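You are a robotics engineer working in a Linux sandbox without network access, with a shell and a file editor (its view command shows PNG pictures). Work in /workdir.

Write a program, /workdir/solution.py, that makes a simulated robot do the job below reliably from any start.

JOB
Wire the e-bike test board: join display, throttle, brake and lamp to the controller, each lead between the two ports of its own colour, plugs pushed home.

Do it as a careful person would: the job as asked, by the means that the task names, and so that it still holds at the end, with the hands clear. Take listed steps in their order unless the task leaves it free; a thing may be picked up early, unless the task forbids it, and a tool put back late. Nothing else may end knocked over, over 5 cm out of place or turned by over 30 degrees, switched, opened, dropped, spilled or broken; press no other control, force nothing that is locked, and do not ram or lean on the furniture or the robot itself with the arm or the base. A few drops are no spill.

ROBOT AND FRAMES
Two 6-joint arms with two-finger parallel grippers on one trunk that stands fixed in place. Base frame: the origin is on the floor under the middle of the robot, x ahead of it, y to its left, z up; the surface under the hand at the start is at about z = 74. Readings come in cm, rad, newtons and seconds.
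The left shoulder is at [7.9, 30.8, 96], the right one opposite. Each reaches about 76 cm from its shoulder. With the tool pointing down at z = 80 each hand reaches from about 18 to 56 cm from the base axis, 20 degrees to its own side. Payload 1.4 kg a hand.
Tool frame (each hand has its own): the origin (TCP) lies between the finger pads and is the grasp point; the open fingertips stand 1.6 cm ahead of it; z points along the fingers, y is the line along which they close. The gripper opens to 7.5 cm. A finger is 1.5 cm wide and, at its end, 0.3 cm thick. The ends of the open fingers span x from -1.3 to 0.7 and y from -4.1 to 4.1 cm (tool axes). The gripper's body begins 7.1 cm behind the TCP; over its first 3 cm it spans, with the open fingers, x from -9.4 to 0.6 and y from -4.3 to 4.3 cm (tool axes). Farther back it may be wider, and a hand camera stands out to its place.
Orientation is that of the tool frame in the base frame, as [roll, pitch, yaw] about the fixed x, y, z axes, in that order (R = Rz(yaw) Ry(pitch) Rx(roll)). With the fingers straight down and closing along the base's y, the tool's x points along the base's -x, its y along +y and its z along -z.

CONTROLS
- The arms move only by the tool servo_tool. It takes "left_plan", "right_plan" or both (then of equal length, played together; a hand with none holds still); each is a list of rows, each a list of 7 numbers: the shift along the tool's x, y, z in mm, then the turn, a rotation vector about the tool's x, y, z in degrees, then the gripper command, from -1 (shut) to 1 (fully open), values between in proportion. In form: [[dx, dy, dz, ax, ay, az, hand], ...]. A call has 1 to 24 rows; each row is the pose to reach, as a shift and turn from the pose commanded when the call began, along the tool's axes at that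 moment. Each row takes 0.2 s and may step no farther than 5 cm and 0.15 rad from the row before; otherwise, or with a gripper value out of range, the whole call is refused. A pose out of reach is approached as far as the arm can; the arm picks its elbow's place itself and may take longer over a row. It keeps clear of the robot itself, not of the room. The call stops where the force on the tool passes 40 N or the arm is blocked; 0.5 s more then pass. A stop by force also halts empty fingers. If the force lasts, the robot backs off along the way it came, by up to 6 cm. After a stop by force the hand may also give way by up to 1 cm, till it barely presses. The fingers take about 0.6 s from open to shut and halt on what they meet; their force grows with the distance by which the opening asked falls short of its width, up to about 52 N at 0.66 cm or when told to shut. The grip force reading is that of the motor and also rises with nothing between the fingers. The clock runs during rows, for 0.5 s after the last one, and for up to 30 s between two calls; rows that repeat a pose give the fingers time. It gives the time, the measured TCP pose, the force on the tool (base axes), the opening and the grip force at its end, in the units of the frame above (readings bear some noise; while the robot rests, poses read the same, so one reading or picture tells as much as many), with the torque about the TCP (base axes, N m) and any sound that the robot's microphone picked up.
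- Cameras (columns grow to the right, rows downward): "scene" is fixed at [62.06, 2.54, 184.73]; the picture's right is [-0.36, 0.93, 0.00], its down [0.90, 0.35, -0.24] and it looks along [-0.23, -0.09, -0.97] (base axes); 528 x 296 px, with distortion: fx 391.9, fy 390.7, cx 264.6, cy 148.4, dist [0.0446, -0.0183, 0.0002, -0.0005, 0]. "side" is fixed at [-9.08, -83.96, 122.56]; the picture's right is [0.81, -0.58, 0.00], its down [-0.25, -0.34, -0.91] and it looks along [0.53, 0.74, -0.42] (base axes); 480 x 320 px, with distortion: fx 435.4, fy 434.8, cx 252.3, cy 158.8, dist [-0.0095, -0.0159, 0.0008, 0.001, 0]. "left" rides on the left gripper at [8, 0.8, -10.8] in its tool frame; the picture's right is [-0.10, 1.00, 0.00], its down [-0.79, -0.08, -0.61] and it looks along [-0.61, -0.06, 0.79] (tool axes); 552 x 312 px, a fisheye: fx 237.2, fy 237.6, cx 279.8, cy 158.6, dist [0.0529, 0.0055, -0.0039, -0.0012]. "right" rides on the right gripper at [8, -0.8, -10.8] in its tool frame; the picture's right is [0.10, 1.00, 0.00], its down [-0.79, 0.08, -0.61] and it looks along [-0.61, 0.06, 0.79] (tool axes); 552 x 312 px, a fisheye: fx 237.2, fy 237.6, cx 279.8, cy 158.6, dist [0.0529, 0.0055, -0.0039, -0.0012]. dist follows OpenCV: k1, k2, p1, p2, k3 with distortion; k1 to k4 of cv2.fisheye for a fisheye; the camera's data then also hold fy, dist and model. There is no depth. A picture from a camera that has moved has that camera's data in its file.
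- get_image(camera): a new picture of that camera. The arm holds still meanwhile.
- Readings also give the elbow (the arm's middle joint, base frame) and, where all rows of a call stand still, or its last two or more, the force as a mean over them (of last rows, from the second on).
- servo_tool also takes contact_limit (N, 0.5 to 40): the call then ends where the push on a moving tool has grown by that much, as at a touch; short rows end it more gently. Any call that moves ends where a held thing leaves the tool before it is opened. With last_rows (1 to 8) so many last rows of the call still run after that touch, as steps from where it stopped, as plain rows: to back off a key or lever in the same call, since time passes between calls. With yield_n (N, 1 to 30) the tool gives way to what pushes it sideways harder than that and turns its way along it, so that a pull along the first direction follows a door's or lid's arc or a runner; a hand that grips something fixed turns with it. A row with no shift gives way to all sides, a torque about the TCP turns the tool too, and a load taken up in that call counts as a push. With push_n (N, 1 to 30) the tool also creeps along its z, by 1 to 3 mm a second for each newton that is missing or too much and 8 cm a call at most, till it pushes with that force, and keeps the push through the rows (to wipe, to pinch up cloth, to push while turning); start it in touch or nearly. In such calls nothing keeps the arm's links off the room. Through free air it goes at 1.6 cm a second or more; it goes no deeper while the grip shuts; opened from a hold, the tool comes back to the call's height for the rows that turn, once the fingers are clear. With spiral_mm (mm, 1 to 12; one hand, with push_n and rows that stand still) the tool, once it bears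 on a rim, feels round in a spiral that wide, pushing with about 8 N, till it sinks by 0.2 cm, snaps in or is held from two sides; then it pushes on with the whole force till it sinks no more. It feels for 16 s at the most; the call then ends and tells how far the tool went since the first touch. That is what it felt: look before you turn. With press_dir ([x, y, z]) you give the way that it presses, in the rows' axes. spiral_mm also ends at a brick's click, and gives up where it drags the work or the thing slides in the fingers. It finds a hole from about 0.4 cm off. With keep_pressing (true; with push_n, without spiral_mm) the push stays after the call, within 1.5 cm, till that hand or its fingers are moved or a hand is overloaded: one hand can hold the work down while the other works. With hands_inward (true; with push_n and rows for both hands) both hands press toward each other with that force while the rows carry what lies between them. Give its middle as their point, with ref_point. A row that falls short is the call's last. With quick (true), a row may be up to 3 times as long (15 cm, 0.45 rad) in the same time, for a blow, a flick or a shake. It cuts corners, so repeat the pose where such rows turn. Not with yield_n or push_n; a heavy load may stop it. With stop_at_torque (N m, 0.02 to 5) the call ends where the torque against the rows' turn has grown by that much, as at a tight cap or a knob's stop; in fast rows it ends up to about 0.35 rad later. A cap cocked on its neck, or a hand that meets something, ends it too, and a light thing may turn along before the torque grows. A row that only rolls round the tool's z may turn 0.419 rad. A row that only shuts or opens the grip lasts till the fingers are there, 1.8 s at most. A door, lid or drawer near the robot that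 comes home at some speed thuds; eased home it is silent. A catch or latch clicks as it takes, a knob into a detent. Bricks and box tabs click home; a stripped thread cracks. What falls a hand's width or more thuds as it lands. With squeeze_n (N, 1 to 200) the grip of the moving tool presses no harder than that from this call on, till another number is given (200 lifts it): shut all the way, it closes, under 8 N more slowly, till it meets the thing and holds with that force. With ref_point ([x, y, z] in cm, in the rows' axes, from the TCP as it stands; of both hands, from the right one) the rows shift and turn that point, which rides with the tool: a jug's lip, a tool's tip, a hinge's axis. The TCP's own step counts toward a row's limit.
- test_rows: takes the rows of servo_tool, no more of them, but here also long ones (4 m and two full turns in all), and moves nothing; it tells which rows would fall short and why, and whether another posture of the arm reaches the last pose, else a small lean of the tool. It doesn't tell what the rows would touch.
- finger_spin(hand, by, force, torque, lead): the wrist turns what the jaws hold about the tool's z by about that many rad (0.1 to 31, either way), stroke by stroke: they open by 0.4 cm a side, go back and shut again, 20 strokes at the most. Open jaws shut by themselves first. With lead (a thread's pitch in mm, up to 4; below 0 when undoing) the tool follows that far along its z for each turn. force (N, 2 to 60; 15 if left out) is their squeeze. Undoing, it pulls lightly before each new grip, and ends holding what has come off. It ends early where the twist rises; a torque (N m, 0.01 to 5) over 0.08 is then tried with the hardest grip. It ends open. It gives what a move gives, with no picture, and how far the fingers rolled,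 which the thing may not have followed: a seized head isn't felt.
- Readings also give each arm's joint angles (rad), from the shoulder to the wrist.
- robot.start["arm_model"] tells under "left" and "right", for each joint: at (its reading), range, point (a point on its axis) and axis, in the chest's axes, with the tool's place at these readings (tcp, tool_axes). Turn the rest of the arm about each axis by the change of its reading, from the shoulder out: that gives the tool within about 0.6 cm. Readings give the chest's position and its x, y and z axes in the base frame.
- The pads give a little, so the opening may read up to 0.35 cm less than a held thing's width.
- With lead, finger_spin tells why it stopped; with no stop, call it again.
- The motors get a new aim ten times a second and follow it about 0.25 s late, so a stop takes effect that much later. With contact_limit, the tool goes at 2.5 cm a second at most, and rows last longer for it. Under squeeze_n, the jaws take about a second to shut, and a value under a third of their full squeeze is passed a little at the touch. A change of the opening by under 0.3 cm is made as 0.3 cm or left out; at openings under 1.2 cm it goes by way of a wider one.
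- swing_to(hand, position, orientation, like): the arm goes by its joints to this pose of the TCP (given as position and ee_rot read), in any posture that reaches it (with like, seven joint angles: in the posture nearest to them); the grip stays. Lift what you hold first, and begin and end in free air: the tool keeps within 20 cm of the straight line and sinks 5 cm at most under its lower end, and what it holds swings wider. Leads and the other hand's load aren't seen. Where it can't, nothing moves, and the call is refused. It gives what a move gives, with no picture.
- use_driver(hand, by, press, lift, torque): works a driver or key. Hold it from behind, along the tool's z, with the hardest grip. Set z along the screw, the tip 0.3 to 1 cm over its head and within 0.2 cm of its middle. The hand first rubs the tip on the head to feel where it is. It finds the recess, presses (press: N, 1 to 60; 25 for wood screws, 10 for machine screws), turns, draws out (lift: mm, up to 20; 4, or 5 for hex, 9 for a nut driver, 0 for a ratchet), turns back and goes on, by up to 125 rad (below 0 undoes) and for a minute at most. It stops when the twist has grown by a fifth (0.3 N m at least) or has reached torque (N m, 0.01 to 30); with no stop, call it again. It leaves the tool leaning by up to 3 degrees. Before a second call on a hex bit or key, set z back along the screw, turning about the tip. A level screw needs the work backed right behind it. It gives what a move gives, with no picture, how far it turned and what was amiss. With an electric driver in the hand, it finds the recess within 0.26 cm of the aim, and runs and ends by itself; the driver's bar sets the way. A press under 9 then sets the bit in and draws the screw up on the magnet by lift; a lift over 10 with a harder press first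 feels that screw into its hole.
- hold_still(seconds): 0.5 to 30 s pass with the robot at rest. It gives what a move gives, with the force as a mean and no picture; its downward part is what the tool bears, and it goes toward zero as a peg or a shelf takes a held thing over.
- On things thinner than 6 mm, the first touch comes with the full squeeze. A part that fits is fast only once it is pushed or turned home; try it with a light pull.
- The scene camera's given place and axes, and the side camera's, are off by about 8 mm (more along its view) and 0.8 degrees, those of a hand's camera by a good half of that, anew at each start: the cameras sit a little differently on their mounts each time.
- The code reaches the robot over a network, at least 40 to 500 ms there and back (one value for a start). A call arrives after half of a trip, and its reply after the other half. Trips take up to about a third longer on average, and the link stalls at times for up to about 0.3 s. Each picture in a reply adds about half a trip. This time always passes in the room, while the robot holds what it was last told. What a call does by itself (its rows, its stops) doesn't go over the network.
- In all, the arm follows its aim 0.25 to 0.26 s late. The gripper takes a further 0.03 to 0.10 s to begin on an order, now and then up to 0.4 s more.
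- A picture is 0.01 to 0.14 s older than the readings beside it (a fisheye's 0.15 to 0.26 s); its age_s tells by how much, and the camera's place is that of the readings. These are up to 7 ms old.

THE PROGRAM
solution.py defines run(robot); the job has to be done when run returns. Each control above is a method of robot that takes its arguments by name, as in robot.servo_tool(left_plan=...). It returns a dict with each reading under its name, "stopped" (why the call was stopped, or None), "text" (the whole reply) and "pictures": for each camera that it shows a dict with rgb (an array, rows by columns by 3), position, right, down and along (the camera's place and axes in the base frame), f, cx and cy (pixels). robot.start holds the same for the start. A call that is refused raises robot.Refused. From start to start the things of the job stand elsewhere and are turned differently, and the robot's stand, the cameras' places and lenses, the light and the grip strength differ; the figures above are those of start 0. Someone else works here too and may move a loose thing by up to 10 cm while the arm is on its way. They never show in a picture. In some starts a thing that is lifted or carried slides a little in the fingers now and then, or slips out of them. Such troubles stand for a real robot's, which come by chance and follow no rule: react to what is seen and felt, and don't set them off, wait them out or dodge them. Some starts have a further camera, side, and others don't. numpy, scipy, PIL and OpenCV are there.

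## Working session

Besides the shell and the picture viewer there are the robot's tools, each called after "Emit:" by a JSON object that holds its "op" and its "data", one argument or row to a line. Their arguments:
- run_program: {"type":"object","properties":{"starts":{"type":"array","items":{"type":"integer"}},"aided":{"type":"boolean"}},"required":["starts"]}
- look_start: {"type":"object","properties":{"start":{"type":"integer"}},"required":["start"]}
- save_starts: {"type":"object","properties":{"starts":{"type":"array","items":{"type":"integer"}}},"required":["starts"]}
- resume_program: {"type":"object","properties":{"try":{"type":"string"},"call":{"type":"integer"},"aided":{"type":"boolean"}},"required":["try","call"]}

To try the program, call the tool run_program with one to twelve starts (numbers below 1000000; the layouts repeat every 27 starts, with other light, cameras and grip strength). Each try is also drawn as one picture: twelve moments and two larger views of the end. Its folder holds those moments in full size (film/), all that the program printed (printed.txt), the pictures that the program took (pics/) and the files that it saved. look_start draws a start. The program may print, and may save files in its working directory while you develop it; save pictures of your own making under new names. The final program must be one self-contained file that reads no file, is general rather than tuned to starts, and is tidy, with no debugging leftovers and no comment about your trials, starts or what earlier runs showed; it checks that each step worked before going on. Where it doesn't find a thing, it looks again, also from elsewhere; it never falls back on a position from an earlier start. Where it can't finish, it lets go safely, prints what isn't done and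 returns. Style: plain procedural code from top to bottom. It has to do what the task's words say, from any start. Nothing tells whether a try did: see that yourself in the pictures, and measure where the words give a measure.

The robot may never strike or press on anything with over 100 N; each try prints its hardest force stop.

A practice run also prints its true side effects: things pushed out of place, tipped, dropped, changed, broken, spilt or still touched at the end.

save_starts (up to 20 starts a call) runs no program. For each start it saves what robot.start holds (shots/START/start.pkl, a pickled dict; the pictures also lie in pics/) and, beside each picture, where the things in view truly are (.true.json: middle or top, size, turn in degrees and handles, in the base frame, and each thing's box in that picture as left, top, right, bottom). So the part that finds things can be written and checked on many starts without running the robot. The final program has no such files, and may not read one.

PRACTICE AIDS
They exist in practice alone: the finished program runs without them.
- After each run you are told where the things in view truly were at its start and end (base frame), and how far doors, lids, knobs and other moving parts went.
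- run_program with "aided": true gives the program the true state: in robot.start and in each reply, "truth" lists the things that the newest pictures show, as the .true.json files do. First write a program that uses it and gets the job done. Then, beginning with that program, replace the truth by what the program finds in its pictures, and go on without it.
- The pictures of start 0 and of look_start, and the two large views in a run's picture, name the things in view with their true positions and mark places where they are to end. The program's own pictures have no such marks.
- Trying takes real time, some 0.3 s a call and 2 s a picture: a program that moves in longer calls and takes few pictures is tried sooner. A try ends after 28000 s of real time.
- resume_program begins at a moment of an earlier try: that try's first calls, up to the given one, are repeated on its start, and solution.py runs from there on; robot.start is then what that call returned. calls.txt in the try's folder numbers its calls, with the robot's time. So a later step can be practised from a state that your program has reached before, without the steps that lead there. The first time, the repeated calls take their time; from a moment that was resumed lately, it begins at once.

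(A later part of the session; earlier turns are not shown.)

```bash
cd /workdir; ls; ls dev runs; cat dev/p1_core.py
```

```text
dev
pics
runs
shots
solution.py
start0
v
dev:
ba.pkl
ba.py
blob.py
e2.py
fitviews.py
j.py
kin.py
model.py
mont.py
p1_core.py
p2_vision.py
p3_exp.py
reach.py
reach2.py
replay.py
showv.py
tips.py
tips2.py
tri.py
vis.py

runs:
003_start0
004_start12
004_start3
004_start7
005_start12
006_start12
007_start12
008_start12
009_start12
010_start12
011_start12
012_start12
013_start12
014_start12
015_start12
016_start12
"""Wire the e-bike test board: every lead goes between the two ports of its own colour.

The hand cameras do all the measuring.  The coloured ports are the landmarks from which each arm learns
where its hand truly is; plugs are found by fitting their outline.  Lengths are in cm, angles in rad unless
a name says otherwise.  Most poses are in the board frame: origin in the middle of the board's top, x toward
the ports, y to the left, z up.
"""
import cv2
import numpy as np
from scipy.ndimage import map_coordinates
from scipy.spatial.transform import Rotation

X, Y, Z = np.eye(3)

# ---- the board and its parts
BOARD_TOP = 75.2
BOARD_HALF = np.array([16.5, 45.0])
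FACE_X = 8.55
PORT_RADIUS = 1.3
PORT_COLOURS = ["blue", "red", "blue", "red", "yellow", "green", "yellow", "green"]
PORTS = np.array([[FACE_X, y, 3.0] for y in (-34.6, -22.6, -11.13, -3.71, 3.71, 11.13, 22.6, 34.6)])
LEADS = [("display", "green"), ("throttle", "yellow"), ("brake", "red"), ("lamp", "blue")]

# ---- a plug, along its axis from the middle of its coloured body
BODY_HALF = 1.6
BODY_RADII = [0.75, 0.72, 0.65, 0.64, 0.66, 0.72, 0.75]
PLUG_RADIUS = 0.75
PIN_END = 2.6
SLEEVE_END = -2.6

# ---- the robot
JOINTS = [0, 1, 3, 4, 5, 6]
STIFFNESS = np.array([80.0, 80.0, 80.0, 10.0, 10.0, 10.0])      # N m per rad
FRICTION_LAG = np.radians([[0.55, 1.1, 0.55, 1.1, 0.85, 0.8], [-0.55, -1.25, -1.0, -1.05, -0.8, -0.85]])
FULL_GAP = 7.5
FINGERTIP = np.array([0.0, 0.0, 1.6])

# Errors that each arm learns: board x, y, z, turn; joint zeros; hand shift and turn; a passing shift and turn.
BOARD, ZEROS, OFFSET, PASSING = slice(0, 4), slice(4, 10), slice(10, 16), slice(16, 22)
SPREAD = np.r_[20, 20, 0.4, 0.3, [0.015] * 3, [0.025] * 3, [0.4] * 3, [0.015] * 3, [0.1] * 3, [0.005] * 3]

CHROMA = {"red": (1, -0.5, -0.5), "yellow": (0.5, 0.5, -1), "green": (-0.7, 1, -0.3), "blue": (-0.6, -0.4, 1)}
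ANGLES = np.linspace(0, 2 * np.pi, 32, endpoint=False)
RING = np.stack([0 * ANGLES, np.cos(ANGLES), np.sin(ANGLES)], 1)
#dev{
import pickle, time
np.set_printoptions(precision=2, suppress=True, linewidth=200)
DEV = dict(log=[], n=0, truth=None, file=None, t=0)
def note(*a):
    if DEV['file'] is None: DEV['file'] = open('notes.txt', 'w')
    print('[%d %.0f]' % (DEV['n'], DEV['t']), *a, file=DEV['file'], flush=True)
def record(kind, arm, r, **k):
    DEV['n'] += 1
    DEV['t'] = r.get('time_s', DEV['t'])
    if r.get('truth'): DEV['truth'] = r['truth']
    extra = [l for l in r.get('text', '').split('\n') if l.strip() and not l.startswith(('left_', 'right_', 'chest', 'time_s', 'left joints allow', 'right joints allow', 'stops so far'))]
    if extra and kind != 'pic': note('TEXT', extra)
    DEV['log'].append(dict(kind=kind, n=DEV['n'], hand=arm['name'], r={a: b for a, b in r.items() if a != 'pictures'}, **k))
def truth_plugs(arm, colour):
    tr = DEV['truth']
    if not tr: return ''
    tr = tr['things'] if isinstance(tr, dict) else tr
    if 'B' not in DEV: return ''
    B, RB = DEV['B']
    return 'TRUE ' + ' '.join(str(RB.T @ (np.array(t['centre']) - B)) + '%s/%s' % (t.get('yaw'), t.get('tilt')) for t in tr if t['name'] == colour + ' plug')
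#dev}


# ======================================================================== geometry

def unit(v):
    return v / np.linalg.norm(v, axis=-1, keepdims=True)


def turn(vector):
    """Rotation matrix of a rotation vector."""
    return cv2.Rodrigues(np.asarray(vector, float))[0]


def turn_vector(matrix):
    return Rotation.from_matrix(matrix).as_rotvec()


def attitude(heading_deg, tilt_deg):
    """Hand facing a heading, its fingers tilted forward from straight down."""
    return turn(Z * np.radians(heading_deg)) @ turn(-Y * np.radians(tilt_deg)) @ np.diag([-1.0, 1.0, -1.0])


def heading_of(axis):
    return np.degrees(np.arctan2(axis[1], axis[0]))


def along(heading_deg):
    return turn(Z * np.radians(heading_deg)) @ X


def across(axis):
    """Two unit vectors square to an axis and to each other."""
    first = unit(np.cross(Y if abs(axis[1]) < 0.8 else X, axis))
    return first, np.cross(axis, first)


def refine(residuals, size, prior, rounds=6):
    """Robust Gauss-Newton from zero.  Residuals are in standard deviations; prior is an information matrix."""
    x = np.zeros(size)
    for _ in range(rounds):
        r = residuals(x)
        slopes = np.stack([(residuals(x + 1e-4 * step) - r) / 1e-4 for step in np.eye(size)], 1)
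        weights = 1 / (1 + (r / max(1.0, 2 * np.median(np.abs(r)))) ** 2)
        information = slopes.T @ (slopes * weights[:, None]) + prior
        x = x - np.linalg.solve(information, slopes.T @ (weights * r) + prior @ x)
    return x, information, residuals(x)


# ======================================================================== arms

def new_arm(robot, name):
    model = robot.start["arm_model"][name]
    chest = np.array(robot.start["chest position"])
    arm = {
        "robot": robot, "name": name, "side": 1 if name == "left" else -1,
        "zero": np.array(model["at"])[JOINTS], "limits": np.array(model["range"])[JOINTS].T,
        "points": np.array(model["point"])[JOINTS] + chest, "axes": unit(np.array(model["axis"])[JOINTS]),
        "tcp": model["tcp"] + chest, "tool": Rotation.from_matrix(np.array(model["tool_axes"]).T).as_matrix(),
        "joints": np.array(model["at"])[JOINTS], "aim": np.array(model["at"])[JOINTS],
        "lag": FRICTION_LAG.copy(), "opening": FULL_GAP, "gap": FULL_GAP, "reply": robot.start,
        "errors": np.zeros(22), "covariance": np.diag(SPREAD ** 2), "last_look": np.array(model["at"])[JOINTS],
    }
    picture = robot.start["pictures"][name]
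    place, axes, _ = chain(arm, arm["joints"])
    camera_axes = Rotation.from_matrix(np.array([picture["right"], picture["down"], picture["along"]]).T)
    arm["camera_place"] = axes.T @ (picture["position"] - place)
    arm["camera_axes"] = axes.T @ camera_axes.as_matrix()
    return arm


def chain(arm, joints):
    """TCP place, tool axes and Jacobian in the base frame, for an arm without errors."""
    axes, shift, points, pivots = np.eye(3), np.zeros(3), [], []
    for point, pivot, angle in zip(arm["points"], arm["axes"], joints - arm["zero"]):
        points.append(axes @ point + shift)
        pivots.append(axes @ pivot)
        step = turn(pivot * angle)
        shift = shift + axes @ (point - step @ point)
        axes = axes @ step
    place, pivots = axes @ arm["tcp"] + shift, np.array(pivots)
    return place, axes @ arm["tool"], np.vstack([np.cross(pivots, place - np.array(points)).T, pivots.T])


def hand_pose(arm, joints=None, errors=None):
    """True place and axes of the hand in the board frame."""
    joints = arm["joints"] if joints is None else joints
    errors = arm["errors"] if errors is None else errors
    place, axes, _ = chain(arm, joints + errors[ZEROS])
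    offset, board = errors[OFFSET] + errors[PASSING], turn(Z * errors[3])
    return board.T @ (place + axes @ offset[:3] - errors[:3]), board.T @ axes @ turn(offset[3:])


def joints_for(arm, place, axes, joints):
    """Joint readings that bring the hand nearest to a pose in the board frame, and what is left over."""
    errors = arm["errors"]
    offset, board = errors[OFFSET] + errors[PASSING], turn(Z * errors[3])
    axes = board @ axes @ turn(-offset[3:])
    place = board @ place + errors[:3] - axes @ offset[:3]
    scale = np.array([1, 1, 1, 20, 20, 20.0])
    low, high = arm["limits"][0] + 0.03, arm["limits"][1] - 0.03
    low[2] = 0.3
    for _ in range(30):
        reached, turned, jacobian = chain(arm, joints + errors[ZEROS])
        miss = np.r_[place - reached, turn_vector(axes @ turned.T)] * scale
        if np.linalg.norm(miss) < 0.003:
            break
        jacobian = jacobian * scale[:, None]
        step = np.linalg.solve(jacobian.T @ jacobian + 0.5 * np.eye(6), jacobian.T @ miss)
        joints = np.clip(joints + step * min(1, 0.3 / np.abs(step).max()), low, high)
    return joints, np.linalg.norm(miss)


def send(arm, aims):
    """Play a list of joint aims as servo rows.  Returns whether all of them were played."""
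    poses, last = [], arm["aim"]
    for aim in aims:
        (place, axes, _), (next_place, next_axes, _) = chain(arm, last), chain(arm, aim)
        size = max(np.linalg.norm(next_place - place) / 4.2, np.linalg.norm(turn_vector(axes.T @ next_axes)) / 0.125)
        parts = int(size) + 1
        poses += [last + (aim - last) * (k + 1) / parts for k in range(parts)]
        last = aim
    name, grip = arm["name"], float(np.clip(2 * arm["opening"] / FULL_GAP - 1, -1, 1))
    for first in range(0, len(poses), 24):
        start, start_axes, _ = chain(arm, arm["aim"])
        rows = []
        for aim in poses[first:first + 24]:
            place, axes, _ = chain(arm, aim)
            row = np.r_[start_axes.T @ (place - start) * 10, np.degrees(turn_vector(start_axes.T @ axes)), grip]
            rows.append(row.tolist())
        reply = arm["robot"].servo_tool(**{name + "_plan": rows})
        take_readings(arm, reply)
        record('move', arm, reply, aim=aim)  #dev
        if reply["stopped"]:
            arm["aim"] = arm["joints"].copy()
            return False
        arm["aim"] = aim
    return True


def take_readings(arm, reply):
    arm["reply"] = reply
    arm["joints"] = np.array(reply[arm["name"] + "_joint angles"])[JOINTS]
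    arm["gap"] = reply[arm["name"] + "_finger_gap"]


def move(arm, *poses, step=3.0, learn=True):
    """Go through poses (place, axes) in straight lines.

    Friction makes every joint stop short of its aim, so each is aimed ahead by its lag in the way that it
    turns.  At the end the aims go back to the middle of that play, where nothing creeps.
    """
    joints, aims, way = arm["joints"], [], np.zeros(6)
    place, axes = hand_pose(arm)
    for next_place, next_axes in poses:
        swing = turn_vector(next_axes @ axes.T)
        parts = int(max(np.linalg.norm(next_place - place) / step, np.linalg.norm(swing) / 0.1)) + 1
        for share in np.arange(1, parts + 1) / parts:
            target, _ = joints_for(arm, place + (next_place - place) * share, turn(swing * share) @ axes, joints)
            way = np.where(np.abs(target - joints) > 0.0012, np.sign(target - joints), way)
            joints = target
            aims.append(joints + np.where(way == 0, arm["lag"].mean(0), np.where(way > 0, *arm["lag"])))
        place, axes = next_place, next_axes
    if not send(arm, aims + [aims[-1]] * 2 + [joints + arm["lag"].mean(0)]):
        return False
    if learn:
        short = np.clip(joints - arm["joints"], -0.01, 0.01)
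        arm["lag"] += 0.5 * short * np.array([way > 0, way < 0])
    return True


def set_opening(arm, opening):
    arm["opening"] = opening
    return send(arm, [arm["aim"]] * 4)
```

```bash
cd /workdir; cat dev/p2_vision.py
```

```text
# ======================================================================== pictures

def make_view(picture):
    """A picture with its colours balanced on the grey things in it, and a mask for each lead colour."""
    rgb = picture["rgb"].astype(np.float32)
    top = rgb.max(2)
    grey = (top > 70) & (top < 245) & (top - rgb.min(2) < 0.3 * top)
    grey[len(grey) // 2:] = False
    if grey.sum() > 500:
        rgb = rgb * (140 / np.median(rgb[grey], axis=0))
    hue, saturation, value = cv2.split(cv2.cvtColor(cv2.GaussianBlur(rgb, (0, 0), 0.5), cv2.COLOR_RGB2HSV))
    strong = saturation * value
    masks = {
        "red": ((hue < 14) | (hue > 335)) & (saturation > 0.45) & (strong > 35),
        "yellow": (hue > 36) & (hue < 64) & (saturation > 0.42) & (strong > 45),
        "green": (hue > 78) & (hue < 175) & (saturation > 0.35) & (strong > 22),
        "blue": (hue > 205) & (hue < 255) & (saturation > 0.35) & (strong > 32),
    }
    return {"rgb": rgb, "value": value, "masks": masks, "focal": np.array([picture["f"], picture["fy"]]),
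            "centre": np.array([picture["cx"], picture["cy"]]), "dist": np.array(picture["dist"][:4])}


def aim_view(view, arm, errors=None):
    """Put the camera's pose in the board frame into a view."""
    view["hand"] = place, axes = hand_pose(arm, errors=errors)
    view["place"], view["axes"] = place + axes @ arm["camera_place"], axes @ arm["camera_axes"]


def snapshot(arm):
    reply = arm["robot"].get_image(camera=arm["name"])
    view = make_view(reply["pictures"][arm["name"]])
    aim_view(view, arm)
    record('pic', arm, reply, state={k: np.copy(arm[k]) for k in ('joints', 'errors', 'covariance', 'camera_place', 'camera_axes', 'last_look', 'gap')})  #dev
    return view


def stretch(view, angle):
    """Fisheye distortion factor at an angle off the camera's axis."""
    return np.polyval(np.r_[view["dist"][::-1], 1], angle * angle)


def project(view, points):
    local = (np.asarray(points) - view["place"]) @ view["axes"]
    radius = np.hypot(local[..., 0], local[..., 1]) + 1e-9
    angle = np.minimum(np.arctan2(radius, local[..., 2]), 1.6)
    return local[..., :2] * (angle * stretch(view, angle) / radius)[..., None] * view["focal"] + view["centre"]


def rays(view, pixels):
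    flat = (np.asarray(pixels, float) - view["centre"]) / view["focal"]
    radius = np.linalg.norm(flat, axis=-1) + 1e-9
    angle = radius
    for _ in range(8):
        angle = radius / stretch(view, angle)
    return np.concatenate([flat * (np.sin(angle) / radius)[..., None], np.cos(angle)[..., None]], -1) @ view["axes"].T


def at_height(view, pixels, height):
    ray = rays(view, pixels)
    return view["place"] + ray * ((height - view["place"][2]) / np.minimum(ray[..., 2], -1e-3))[..., None]


def in_picture(view, pixel, border):
    return np.all((pixel > border) & (pixel < np.array(view["value"].shape[::-1]) - border), axis=-1)


def sample(image, pixels):
    return map_coordinates(np.asarray(image, np.float32), [pixels[..., 1], pixels[..., 0]], order=1)


def sharpen_edges(view, colour, pixels, normals):
    """How far along each outward normal the colour falls off, to a fraction of a pixel."""
    steps = np.arange(-3, 3.1, 0.5)
    chroma = sample(view["rgb"] @ np.float32(CHROMA[colour]), pixels[:, None] + steps[:, None] * normals[:, None])
    fall = chroma[:, :-2] - chroma[:, 2:]
    weights = np.maximum(fall - 0.4 * fall.max(1, keepdims=True), 0) + 1e-9
    return weights @ steps[1:-1] / weights.sum(1)


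def behind_fingers(view, gap, points, margin=0.15):
    """Which points the hand's own fingers may hide."""
    place, axes = view["hand"]
    camera = axes.T @ (view["place"] - place)
    toward = (points - view["place"]) @ axes
    hidden = np.zeros(len(points), bool)
    for depth in (0.3, -0.3):
        share = (depth - camera[0]) / np.minimum(toward[:, 0], -1e-6)
        _, y, z = (camera + share[:, None] * toward).T
        back, out = FINGERTIP[2] - z, np.abs(y) - gap / 2
        hidden |= (share < 1) & (back > -margin) & (out > -margin) & (out < 0.3 + margin + 0.5 * back)
    return hidden


def plug_distance(origin, directions, centre, axis):
    """For each ray: its angular distance outside a plug's body, and the nearest point's place on the axis."""
    reach = directions @ (centre - origin)
    points = origin - centre + (reach[:, None] + np.linspace(-2, 2, 41))[..., None] * directions[:, None]
    station = points @ axis
    radius = np.sqrt(np.maximum((points * points).sum(-1) - station ** 2, 0))
    rounding = 0.15
    side = radius - np.interp(station, np.linspace(-BODY_HALF, BODY_HALF, 7), BODY_RADII) + rounding
    end = np.abs(station) - BODY_HALF + rounding
    distance = np.hypot(np.maximum(side, 0), np.maximum(end, 0)) + np.minimum(np.maximum(side, end), 0) - rounding
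    nearest = np.arange(len(directions)), distance.argmin(1)
    return distance[nearest] / np.abs(reach), station[nearest]


def seated_plug(port):
    return PORTS[port] - X * BODY_HALF, X


# ======================================================================== where the hand is

def measure_fingertips(arm, view):
    """Correct the camera's place on the hand from the two open fingertips.  Needs a light background."""
    place, axes = view["hand"]
    tips = []
    for side in (-1, 1):
        column, row = project(view, place + axes @ (FINGERTIP + Y * side * arm["gap"] / 2)).astype(int)
        left, top = column - 35, row - 30
        window = view["value"][top:top + 65, left:left + 70]
        light, dark = np.median(window[:12]), np.percentile(window[-10:], 15)
        if light < 95 or dark > 0.6 * light:
            return False
        fine = cv2.resize(window, None, fx=4, fy=4, interpolation=cv2.INTER_LINEAR) < (light + dark) / 2
        coloured = np.any([mask[top:top + 65, left:left + 70] for mask in view["masks"].values()], axis=0)
        fine &= ~np.kron(coloured, np.ones((4, 4), bool))
        _, labels = cv2.connectedComponents(cv2.morphologyEx(np.uint8(fine), cv2.MORPH_OPEN, np.ones((5, 5))))
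        finger = labels == np.bincount(labels[-1][labels[-1] > 0], minlength=1).argmax()
        apex = finger.any(1).argmax()
        if not 12 < apex < 200 or not 25 < finger[apex + 40].sum() < 90:
            return False
        inner = [np.flatnonzero(line)[-1 if side < 0 else 0] - side / 2 for line in finger[apex + 16:apex + 44]]
        tips.append([left + (np.median(inner) - 1.5) / 4, top + (apex - 2) / 4])
    first, second = rays(view, tips) @ axes
    ranges, miss = np.linalg.lstsq(np.c_[-first, second], Y * arm["gap"], rcond=None)[:2]
    camera = FINGERTIP - (ranges[0] * first + ranges[1] * second) / 2
    note('tips', np.array(tips).ravel(), camera, np.sqrt(miss))  #dev
    if miss[0] > 0.3 ** 2 or np.linalg.norm(camera - arm["camera_place"]) > 3.5:
        return False
    arm["camera_place"] = camera
    return True


def update_errors(arm, view, residuals):
    """Fit the arm's errors to residuals of the view.  Returns the fit's covariance and the residuals left."""
    start = arm["errors"]

    def moved(change):
        aim_view(view, arm, start + change)
        return residuals()

    change, information, left = refine(moved, len(start), np.linalg.inv(arm["covariance"]), rounds=4)
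    return start + change, np.linalg.inv(information), left


def find_board(arm, view):
    """First fix on the board: match round coloured spots on a dark ground with the row of ports."""
    spots = []
    for colour, mask in view["masks"].items():
        for outline in cv2.findContours(np.uint8(mask), cv2.RETR_EXTERNAL, cv2.CHAIN_APPROX_NONE)[0]:
            if len(outline) < 12:
                continue
            pixel, size, _ = cv2.fitEllipse(outline)
            around = sample(view["value"], pixel + RING[:, 1:] * (0.5 * max(size) + 2.5))
            if cv2.contourArea(outline) > 0.68 * size[0] * size[1] > 15 and np.median(around) < 85:
                spots.append((colour, np.array(pixel), at_height(view, pixel, BOARD_TOP + PORTS[0, 2])))
    pairs = [(spot, port) for spot in spots for port in range(8) if PORT_COLOURS[port] == spot[0]]
    best, best_score, board = [], 0, None
    for low, low_port in pairs:
        for high, high_port in pairs:
            span, true_span = high[2] - low[2], PORTS[high_port, 1] - PORTS[low_port, 1]
            if true_span < 10 or span[1] <= 0 or abs(np.linalg.norm(span) / true_span - 1) > 0.3:
                continue
            angle = np.arctan2(-span[0], span[1])
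            expected = low[2] + np.outer(PORTS[:, 1] - PORTS[low_port, 1], span / true_span)
            misses = [np.linalg.norm(spot[2] - expected[port]) for spot, port in pairs]
            score = sum(max(0, 1 - (miss / 2.5) ** 2) for miss in misses)
            if score > best_score:
                best, best_score = [pair for pair, miss in zip(pairs, misses) if miss < 2.5], score
                board = np.r_[(low[2] - turn(Z * angle) @ PORTS[low_port])[:2], BOARD_TOP, angle]
    if len(best) < 5:
        return False
    before = arm["errors"]
    arm["errors"] = np.r_[board, before[4:]]
    pixels, ports = np.array([spot[1] for spot, _ in best]), PORTS[[port for _, port in best]]
    errors, _, left = update_errors(arm, view, lambda: (project(view, ports) - pixels).ravel())
    note('board', len(spots), len(best), errors[:4], np.abs(left).max())  #dev
    arm["errors"] = errors if np.median(np.abs(left)) < 1.5 else before
    return arm["errors"] is errors


def port_rim(view, port, gap, plugs, search):
    """Rim pixels of one port near where it is expected, with their normals and places; None if not seen."""
    centre, colour = PORTS[port], PORT_COLOURS[port]
    middle = project(view, centre)
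    if unit(centre - view["place"])[0] < 0.3 or not in_picture(view, middle, 10):
        return None
    rim = centre + RING * PORT_RADIUS
    seen = ~behind_fingers(view, gap, rim)
    for plug in plugs:
        seen &= plug_distance(view["place"], unit(rim - view["place"]), *plug)[0] * view["focal"][0] > 2.5
    if seen.sum() < 9:
        return None
    edge = project(view, rim)
    tangents = np.roll(edge, -1, 0) - np.roll(edge, 1, 0)
    normals = unit(np.stack([tangents[:, 1], -tangents[:, 0]], 1))
    normals *= np.sign(((edge - middle) * normals).sum(1))[:, None]
    rim, edge, normals = rim[seen], edge[seen], normals[seen]
    shifts = np.mgrid[-search:search + 1, -search:search + 1].reshape(2, -1).T
    mask = view["masks"][colour]
    inside, outside = edge - 1.8 * normals + shifts[:, None], edge + 2.4 * normals + shifts[:, None]
    fits = sample(mask, inside) * (1 - sample(mask, outside)) * (sample(view["value"], outside) < 110)
    scores = fits.mean(1)
    if scores.max() < 0.55:
        return None
    weights = np.maximum(scores - scores.max() + 0.08, 0)
    edge = edge + weights @ shifts / weights.sum()
    offsets = sharpen_edges(view, colour, edge, normals)
    good = (fits[scores.argmax()] > 0.4) & (np.abs(offsets) < 1.7)
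    if good.sum() < 8:
        return None
    return (edge + offsets[:, None] * normals)[good], normals[good], rim[good]


def locate_hand(arm, view, plugs, held=None):
    """Improve the arm's errors from the ports in a view.  Returns how many ports it went by."""
    keep = np.ones(22)
    keep[PASSING] = np.exp(-0.05 - np.linalg.norm(arm["joints"] - arm["last_look"]) / 0.6)
    arm["errors"] = arm["errors"] * keep
    arm["covariance"] = arm["covariance"] * np.outer(keep, keep) + np.diag(SPREAD ** 2 * (1 - keep ** 2))
    arm["last_look"] = arm["joints"]
    aim_view(view, arm)
    result, count = None, 0
    for search in (7, 2):
        in_hand = [(view["hand"][0] + view["hand"][1] @ held[0], view["hand"][1] @ held[1])] if held else []
        found = [port_rim(view, port, arm["gap"], plugs + in_hand, search) for port in range(8)]
        found = [rim for rim in found if rim]
        if not found:
            break
        pixels, normals, points = (np.concatenate(part) for part in zip(*found))
        errors, covariance, left = update_errors(
            arm, view, lambda: ((project(view, points) - pixels) * normals).sum(1) / 0.7)
        if np.median(np.abs(left)) < 1:
            result, count = (errors, covariance), len(found)
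    before = hand_pose(arm)  #dev
    if result:
        arm["errors"], arm["covariance"] = result
    aim_view(view, arm)
    note('locate', count, 'shift', view['hand'][0] - before[0], np.degrees(turn_vector(view['hand'][1] @ before[1].T)), 'res %.2f' % np.median(np.abs(left)) if count else '')  #dev
    return count


# ======================================================================== finding plugs

def plug_outline(view, centre, axis, start, end, radius):
    """Convex outline in the picture of a round piece of a plug."""
    first, second = across(axis)
    circle = radius * (np.outer(RING[::2, 1], first) + np.outer(RING[::2, 2], second))
    points = np.vstack([centre + axis * start + circle, centre + axis * end + circle])
    return cv2.convexHull(np.float32(project(view, points)))[:, 0]


def match_plug(view, colour, near):
    """Best match of a lying plug close to a place: score, centre and axis."""
    pixel = project(view, near)
    scale = view["focal"][0] / np.linalg.norm(near - view["place"])
    half, slack = int(4.2 * scale) + 1, int(1.3 * scale) + 1
    corner = np.round(pixel).astype(int) - half
    size = (2 * (half + slack) + 1,) * 2
    coloured = cv2.getRectSubPix(np.float32(view["masks"][colour]), size, tuple(np.float64(corner + half)))
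    value = cv2.getRectSubPix(view["value"], size, tuple(np.float64(corner + half)))
    dark = np.clip((85 - value) / 35, 0, 1) * (1 - coloured)
    best = (-1, None, None)
    for heading in range(0, 360, 10):
        axis = along(heading)
        parts = [(1, -BODY_HALF, BODY_HALF, 0.68), (2, SLEEVE_END, -BODY_HALF, 0.3), (3, -3.7, SLEEVE_END, 0.2)]
        if axis @ (near - view["place"]) < 0:
            parts.reverse()
        labels = np.zeros((2 * half + 1,) * 2, np.uint8)
        for label, start, end, radius in [(4, -BODY_HALF - 0.5, BODY_HALF + 0.5, 1.2)] + parts:
            outline = plug_outline(view, near, axis, start, end, radius) - corner
            cv2.fillConvexPoly(labels, np.int32(outline * 16), label, shift=4)
        body, sleeve, cord, around = (np.float32((labels == k) / max(1, (labels == k).sum())) for k in (1, 2, 3, 4))
        scores = (cv2.matchTemplate(coloured, body - around + 0.15 * cord - 0.15 * sleeve, cv2.TM_CCORR)
                  + cv2.matchTemplate(np.float32(dark), 0.3 * sleeve, cv2.TM_CCORR))
        _, score, _, where = cv2.minMaxLoc(scores)
        if score > best[0]:
            best = (score, at_height(view, pixel + np.array(where) - slack, near[2]), axis)
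    return best


def fit_plug(view, colour, centre, axis, spread, usable=None):
    """Fit a plug's outline to the edges of its colour.

    spread holds how far it may shift along three axes and lean along the last two; usable picks edge points
    by their rays and their stations on the axis.  Returns centre, axis and the number of points that fit.
    """
    mask, origin, focal = view["masks"][colour], view["place"], view["focal"][0]
    outlines = cv2.findContours(np.uint8(mask), cv2.RETR_LIST, cv2.CHAIN_APPROX_NONE)[0]
    pixels = np.vstack([outline[:, 0] for outline in outlines] + [np.zeros((0, 2), int)])
    reach = 3.2 * focal / np.linalg.norm(centre - origin)
    pixels = pixels[np.linalg.norm(pixels - project(view, centre), axis=1) < reach]
    down, right = np.gradient(cv2.GaussianBlur(np.float32(mask), (0, 0), 1.3))
    normals = -np.stack([right[pixels[:, 1], pixels[:, 0]], down[pixels[:, 1], pixels[:, 0]]], 1)
    clear = np.linalg.norm(normals, axis=1) > 0.1
    if clear.sum() < 12:
        return centre, axis, 0
    pixels, normals = pixels[clear], unit(normals[clear])
    pixels = pixels + (0.5 + sharpen_edges(view, colour, pixels + 0.5 * normals, normals))[:, None] * normals
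    directions, outward = rays(view, pixels), rays(view, pixels + normals)
    frame, shift_spread, lean_spread = spread
    prior = np.diag(1 / np.r_[shift_spread, lean_spread] ** 2)
    x, fitting = np.zeros(5), 0

    def pose(x):
        return centre + frame @ x[:3], unit(axis + frame[:, 1:] @ x[3:])

    for gate in (6, 3, 2):
        distance, station = plug_distance(origin, directions, *pose(x))
        rise = (plug_distance(origin, outward, *pose(x))[0] - distance) * focal
        chosen = (np.abs(distance) * focal < gate) & (rise > 0.75)
        if usable:
            chosen &= usable(directions, station)
        if chosen.sum() < 12:
            return centre, axis, 0
        x, _, left = refine(lambda x: plug_distance(origin, directions[chosen], *pose(x))[0] * focal / 0.6, 5, prior, 8)
        fitting = int((np.abs(left) < 1.3).sum())
    return (*pose(x), fitting)


def plug_frame(axis):
    side = unit(np.cross(Z, axis))
    return np.stack([axis, side, np.cross(axis, side)], 1)


def lying_plugs(view, colour, seated):
    """Loose plugs of a colour on the board, the clearest first, as (centre, axis)."""
    thickness = cv2.distanceTransform(np.uint8(view["masks"][colour]), cv2.DIST_L2, 5)
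    rows, columns = np.nonzero((thickness > 2) & (thickness >= cv2.dilate(thickness, np.ones((5, 5)))))
    pixels = np.stack([columns, rows], 1)
    places = at_height(view, pixels, PLUG_RADIUS)
    radii = thickness[rows, columns] * np.linalg.norm(places - view["place"], axis=1) / view["focal"][0]
    likely = (radii > 0.36) & (radii < 1.3) & (places[:, 0] < FACE_X + 1) & np.all(np.abs(places[:, :2]) < BOARD_HALF + 8, 1)
    for plug in seated:
        likely &= plug_distance(view["place"], rays(view, pixels), *plug)[0] > 0
    tried, found = [], []
    for near in places[likely][np.argsort(-radii[likely])]:
        if len(tried) == 8 or any(np.linalg.norm(near - other) < 1.3 for other in tried):
            continue
        tried.append(near)
        score, centre, axis = match_plug(view, colour, near)
        note('  cand', near, 'score %.2f' % score, centre, '%.0f' % heading_of(axis))  #dev
        if score > 0.65:
            found.append((score, centre, axis))
    plugs = []
    for _, centre, axis in sorted(found, key=lambda match: -match[0]):
        if all(np.linalg.norm(centre - other) > 1.4 for other, _ in plugs):
            centre, axis, count = fit_plug(view, colour, centre, axis, (plug_frame(axis), [1, 1, 0.15], [0.3, 0.05]))
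            note('  fit', centre, '%.1f' % heading_of(axis), '%.2f' % axis[2], count)  #dev
            if count:
                plugs.append((centre, axis))
    return plugs
```

```bash
cd /workdir; cat dev/p3_exp.py; echo ------; cat solution.py | tail -70
```

```text
def run(robot):
    tr = robot.start['truth']; tr = tr['things'] if isinstance(tr, dict) else tr
    pl = np.array([t['centre'] for t in tr if 'plug' in t['name']])
    d = pl[pl[:, 1] > pl[:, 1].mean()].mean(0) - pl[pl[:, 1] < pl[:, 1].mean()].mean(0); RB = turn(Z * np.arctan2(-d[0], d[1]))
    DEV['B'] = (pl.mean(0) * [1, 1, 0] - RB @ [.75, 0, -75.2], RB); note(DEV['B'][0])
    try: main(robot)
    finally: pickle.dump((robot.start, DEV['log'], DEV.get('B')), open('log.pkl', 'wb'))

def main(robot):
    L, R = arms = [new_arm(robot, n) for n in ('left', 'right')]
    for a in arms: move(a, (np.array([25, a['side'] * 38, 97.]), attitude(0, 10)))
    for a in arms[::-1]:
        s = a['side']
        move(a, (np.array([27, s * 20, 88.]), attitude(0, 5)))
        note(measure_fingertips(a, snapshot(a)))
        move(a, (np.array([31, s * 16, 88.]), attitude(0, 32)))
        v = snapshot(a); note(find_board(a, v)); locate_hand(a, v, [])
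        move(a, (np.array([0, s * 17, 7.]), attitude(0, 38))); locate_hand(a, snapshot(a), [])
        move(a, (np.array([-9, s * 30, 16.]), attitude(0, 18))); v = snapshot(a); locate_hand(a, v, [])
    a = L; colour = 'green'; port = 5; TILT = 40
    c, ax = max(lying_plugs(v, colour, []), key=lambda p: p[0][0])
    def grasp(c, ax, up):
        Rg = attitude(heading_of(ax), TILT)
        return c * [1, 1, 0] + Z * up - ax * 0.2 - Rg @ FINGERTIP, Rg
    a['opening'] = 3.2
    move(a, grasp(c, ax, 10), grasp(c, ax, 5))
    for up in (1.8, 0):
        v = snapshot(a); locate_hand(a, v, [])
        c, ax = min(lying_plugs(v, colour, []), key=lambda p: np.linalg.norm(p[0] - c)); note(truth_plugs(a, colour))
        c = v['place'] + (c - v['place']) * (v['place'][2] - .75) / (v['place'][2] - c[2]); ax = unit(ax * [1, 1, 0])
        move(a, grasp(c, ax, up), step=1.5, learn=up > 0)
    v = snapshot(a); p, Rh = hand_pose(a); note('at grasp', Rh.T @ (c - p), 'tip z', (p + Rh @ FINGERTIP)[2], a['reply']['left_force'])
    held = (Rh.T @ (c - p), Rh.T @ ax)
    set_opening(a, 0); note('gap', a['gap'], a['reply']['left_finger_force'])
    def inhand(held, front=True):
        v = snapshot(a); n = locate_hand(a, v, [], held); p, Rh = v['hand']
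        c, ax = p + Rh @ held[0], Rh @ held[1]; side = Rh[:, 1]
        def usable(D, st):
            y = (v['place'] - p + D * (D @ (c - v['place']))[:, None] + D * st[:, None]) @ side
            return (st < -0.9) | (front & (np.abs(y) < 0.5))
        c, ax, n = fit_plug(v, colour, c, ax, (np.stack([ax, side, np.cross(ax, side)], 1), [.01, .3, .4], [.01, .03 if front else .003]), usable)
        held = (Rh.T @ (c - p), Rh.T @ ax); note('held', held[0], held[1], n, 'plug', c, ax, 'tip', c + ax * PIN_END - PORTS[port], truth_plugs(a, colour))
        return held
    held = (held[0] * [1, 0, 1], unit(held[1] * [1, 0, 1]))
    held = inhand(held)
    p, Rh = hand_pose(a)
    def at(held, tip):
        R0 = attitude(0, TILT); a0 = R0 @ held[1]; Rr = turn(np.cross(a0, X)) @ R0
        return tip - Rr @ (held[0] + held[1] * PIN_END), Rr
    move(a, (p + [-2, 0, 4], Rh), at(held, PORTS[port] + [-6, 8, 2.5]), at(held, PORTS[port] + [-3, 0, 2.2]), step=2)
    held = inhand(held)
    move(a, at(held, PORTS[port] - X * 1.5), step=1); held = inhand(held, False)
    def tip():
        p, Rh = hand_pose(a); return p + Rh @ (held[0] + held[1] * PIN_END) - PORTS[port]
    def push(off, depth, F, q0):
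        p, Rr = at(held, PORTS[port] + off + X * depth); q, _ = joints_for(a, p, Rr, q0)
        pp, RR, J = chain(a, q); f = turn(Z * a['errors'][3]) @ X * F; lever = RR @ (held[0] + held[1] * PIN_END)
        tau = J.T @ np.r_[f, np.cross(lever, f)] / 100
        send(a, [q + np.where(q > q0, *a['lag']) + tau / STIFFNESS] * 3)
        note('push', off, depth, F, 'tip', tip(), a['reply']['left_force'], a['reply']['left_torque'])
    def bear(arm, q, f, point):
        pp, RR, J = chain(arm, q); f = turn(Z * arm['errors'][3]) @ f
        return J.T @ np.r_[f, np.cross(RR @ point, f)] / 100 / STIFFNESS
    R['opening'] = 0.0; Rr = attitude(30, 15); spot = np.array([-12, -8, 0.])
    move(R, (spot + Z * 8 - Rr @ FINGERTIP, Rr), (spot + Z * 1 - Rr @ FINGERTIP, Rr)); move(R, (spot - Z * .5 - Rr @ FINGERTIP, Rr), step=.5, learn=False)
    qr = R['joints'].copy()
    for f in ([0, 0, -8], [0, 0, -16], [0, 0, -25], [-5, 0, -25], [-10, 0, -25]):
        send(R, [qr + bear(R, qr, np.array(f), FINGERTIP)] * 2); p, Rh = hand_pose(R); note('hold', f, p + Rh @ FINGERTIP, R['reply']['right_force'])
    off = np.array([0, 0, .05])
    for k in range(3):
        move(a, at(held, PORTS[port] + off - X * .5), step=1); note('tip', tip())
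    held = inhand(held, False)
    for depth in (-.2, .05, .3):
        move(a, at(held, PORTS[port] + off + X * depth), step=1, learn=False); note('tip', tip(), a['reply']['left_force'])
    q0 = a['joints'].copy()
    inhand(held, False)
    off = np.zeros(3)
    for F in (3, 6, 9, 12, 15, 18, 21, 24, 27, 30, 33):
        push(off, min(1, tip()[0] + .1), F, q0); note('holder', a['reply']['right_force']); a['covariance'][PASSING, PASSING] += np.diag(SPREAD[PASSING] ** 2); inhand(held, False)
    for F in (20, 10): push(off, tip()[0], F, q0); inhand(held, False)
    send(a, [a['joints'] + a['lag'].mean(0)] * 2); inhand(held, False)
    set_opening(a, 3.0); p, Rh = hand_pose(a)
    send(R, [qr + bear(R, qr, np.array([0, 0, -10]), FINGERTIP), qr]); move(R, (spot + Z * 10 - Rr @ FINGERTIP, Rr), (np.array([-9, -30, 16.]), attitude(0, 18)))
    move(a, (p + [-2, 0, 5], Rh), step=1.5); snapshot(a); note(truth_plugs(a, colour)); a['opening'] = 7.5
    move(a, (PORTS[port] + [-3, 0, 8], attitude(0, 0)), (PORTS[port] + [-1, -2, 7], attitude(-88, 0))); snapshot(a)
------
    name, grip = arm["name"], float(np.clip(2 * arm["opening"] / FULL_GAP - 1, -1, 1))
    for first in range(0, len(poses), 24):
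        start, start_axes, _ = chain(arm, arm["aim"])
        rows = []
        for aim in poses[first:first + 24]:
            place, axes, _ = chain(arm, aim)
            row = np.r_[start_axes.T @ (place - start) * 10, np.degrees(turn_vector(start_axes.T @ axes)), grip]
            rows.append(row.tolist())
        reply = arm["robot"].servo_tool(**{name + "_plan": rows})
        take_readings(arm, reply)
        record('move', arm, reply, aim=aim)  #dev
        if reply["stopped"]:
            arm["aim"] = arm["joints"].copy()
            return False
        arm["aim"] = aim
    return True


def take_readings(arm, reply):
    arm["reply"] = reply
    arm["joints"] = np.array(reply[arm["name"] + "_joint angles"])[JOINTS]
    arm["gap"] = reply[arm["name"] + "_finger_gap"]


def move(arm, *poses, step=3.0, learn=True):
    """Go through poses (place, axes) in straight lines.

    Friction makes every joint stop short of its aim, so each is aimed ahead by its lag in the way that it
    turns.  At the end the aims go back to the middle of that play, where nothing creeps.
    """
    joints, aims, way = arm["joints"], [], np.zeros(6)
    place, axes = hand_pose(arm)
    for next_place, next_axes in poses:
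        swing = turn_vector(next_axes @ axes.T)
        parts = int(max(np.linalg.norm(next_place - place) / step, np.linalg.norm(swing) / 0.1)) + 1
        for share in np.arange(1, parts + 1) / parts:
            target, _ = joints_for(arm, place + (next_place - place) * share, turn(swing * share) @ axes, joints)
            way = np.where(np.abs(target - joints) > 0.0012, np.sign(target - joints), way)
            joints = target
            aims.append(joints + np.where(way == 0, arm["lag"].mean(0), np.where(way > 0, *arm["lag"])))
        place, axes = next_place, next_axes
    if not send(arm, aims + [aims[-1]] * 2 + [joints + arm["lag"].mean(0)]):
        return False
    if learn:
        short = np.clip(joints - arm["joints"], -0.01, 0.01)
        arm["lag"] += 0.5 * short * np.array([way > 0, way < 0])
    return True


def set_opening(arm, opening):
    arm["opening"] = opening
    return send(arm, [arm["aim"]] * 4)

def run(robot):
    a=new_arm(robot,'left'); a['opening']=0.0; b=new_arm(robot,'right')
    move(b,(np.array([30,-45,97.]),attitude(0,10)))
    for name,Rr in (('pitch',attitude(-10,42)),('side',turn(X*np.radians(-45))@attitude(0,10)),('both',turn(X*np.radians(-35))@attitude(0,35))):
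        spot=np.array([40,23,75.2])
        move(a,(spot+Z*12-Rr@FINGERTIP,Rr)); move(a,(spot+Z*2-Rr@FINGERTIP,Rr))
        for d in (1,.3,-.4,-1):
            if not move(a,(spot+Z*d-Rr@FINGERTIP,Rr),learn=False) or 'reach' in a['reply']['text']: return
        q=a['joints'].copy(); pp,RR,J=chain(a,q); note(np.degrees(q),hand_pose(a)[0])
        for F in range(6,46,2):
            f=-Z*F; aim=q+J.T@np.r_[f,np.cross(RR@FINGERTIP,f)]/100/STIFFNESS; before=a['joints']
            ok=send(a,[aim]*3); p1,R1,_=chain(a,aim); p0,R0,_=chain(a,before)
            if F>=22: note(name,F,np.degrees(aim-before),'%.1f cm %.1f deg'%(np.linalg.norm(p1-p0),np.degrees(np.linalg.norm(turn_vector(R1@R0.T)))),a['reply'].get('left_mean force'))
            if not ok: break
            if 'reach' in a['reply']['text']: send(a,[q]); return
        else: send(a,[q])
        move(a,(spot+Z*10-Rr@FINGERTIP,Rr))
```

```bash
cd /workdir; cat runs/016_start12/notes.txt; cat runs/016_start12/calls.txt | cut -c1-300; ls runs/016_start12 runs/016_start12/film; cat dev/replay.py
```

```text
[6 14] TEXT ['stopped in row 4 (left hand): the force on the tool passed its limit at 41 N (the readings are from after the stop); the commanded pose is now the measured one']
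1 3.5 s servo_tool
2 6.7 s servo_tool
3 8.8 s servo_tool
4 10.5 s servo_tool
5 12.1 s servo_tool
6 13.6 s servo_tool
runs/016_start12:
calls.txt
film
film.png
notes.txt
pics
printed.txt
solution.py

runs/016_start12/film:
00_0s.png
01_0s.png
02_7s.png
03_7s.png
04_7s.png
05_7s.png
06_12s.png
07_12s.png
08_12s.png
09_12s.png
10_14s.png
11_14s.png
import sys,os,json,glob,pickle,importlib.util,cv2,numpy as np
def loadmod():
    import types
    src=open('/workdir/dev/p1_core.py').read()+open('/workdir/dev/p2_vision.py').read()
    if os.path.exists('/workdir/dev/p3_job.py'): src+=open('/workdir/dev/p3_job.py').read()
    m=types.ModuleType('S');exec(compile(src,'S','exec'),m.__dict__);m.DEV['file']=sys.stdout;return m
S=loadmod()
class Rb: pass
def pics(run):
    st,log,B=pickle.load(open(run+'/log.pkl','rb'));rb=Rb();rb.start=st
    files=sorted(f for f in glob.glob(run+'/pics/*.png') if not os.path.basename(f).startswith('000'))
    files.sort(key=lambda f:int(os.path.basename(f).split('_')[0]))
    P=[e for e in log if e['kind']=='pic'];out={}
    for e,f in zip(P,files): out[e['n']]=(e,f)
    return rb,out,B
def getview(rb,item,m=None):
    m=m or S
    e,f=item;c=json.load(open(f[:-4]+'.json'));c['rgb']=cv2.imread(f)[:,:,::-1]
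    a=m.new_arm(rb,e['hand']);a.update({k:(v if v.ndim else v.item()) for k,v in e['state'].items()})
    v=m.make_view(c);m.aim_view(v,a);return a,v
```

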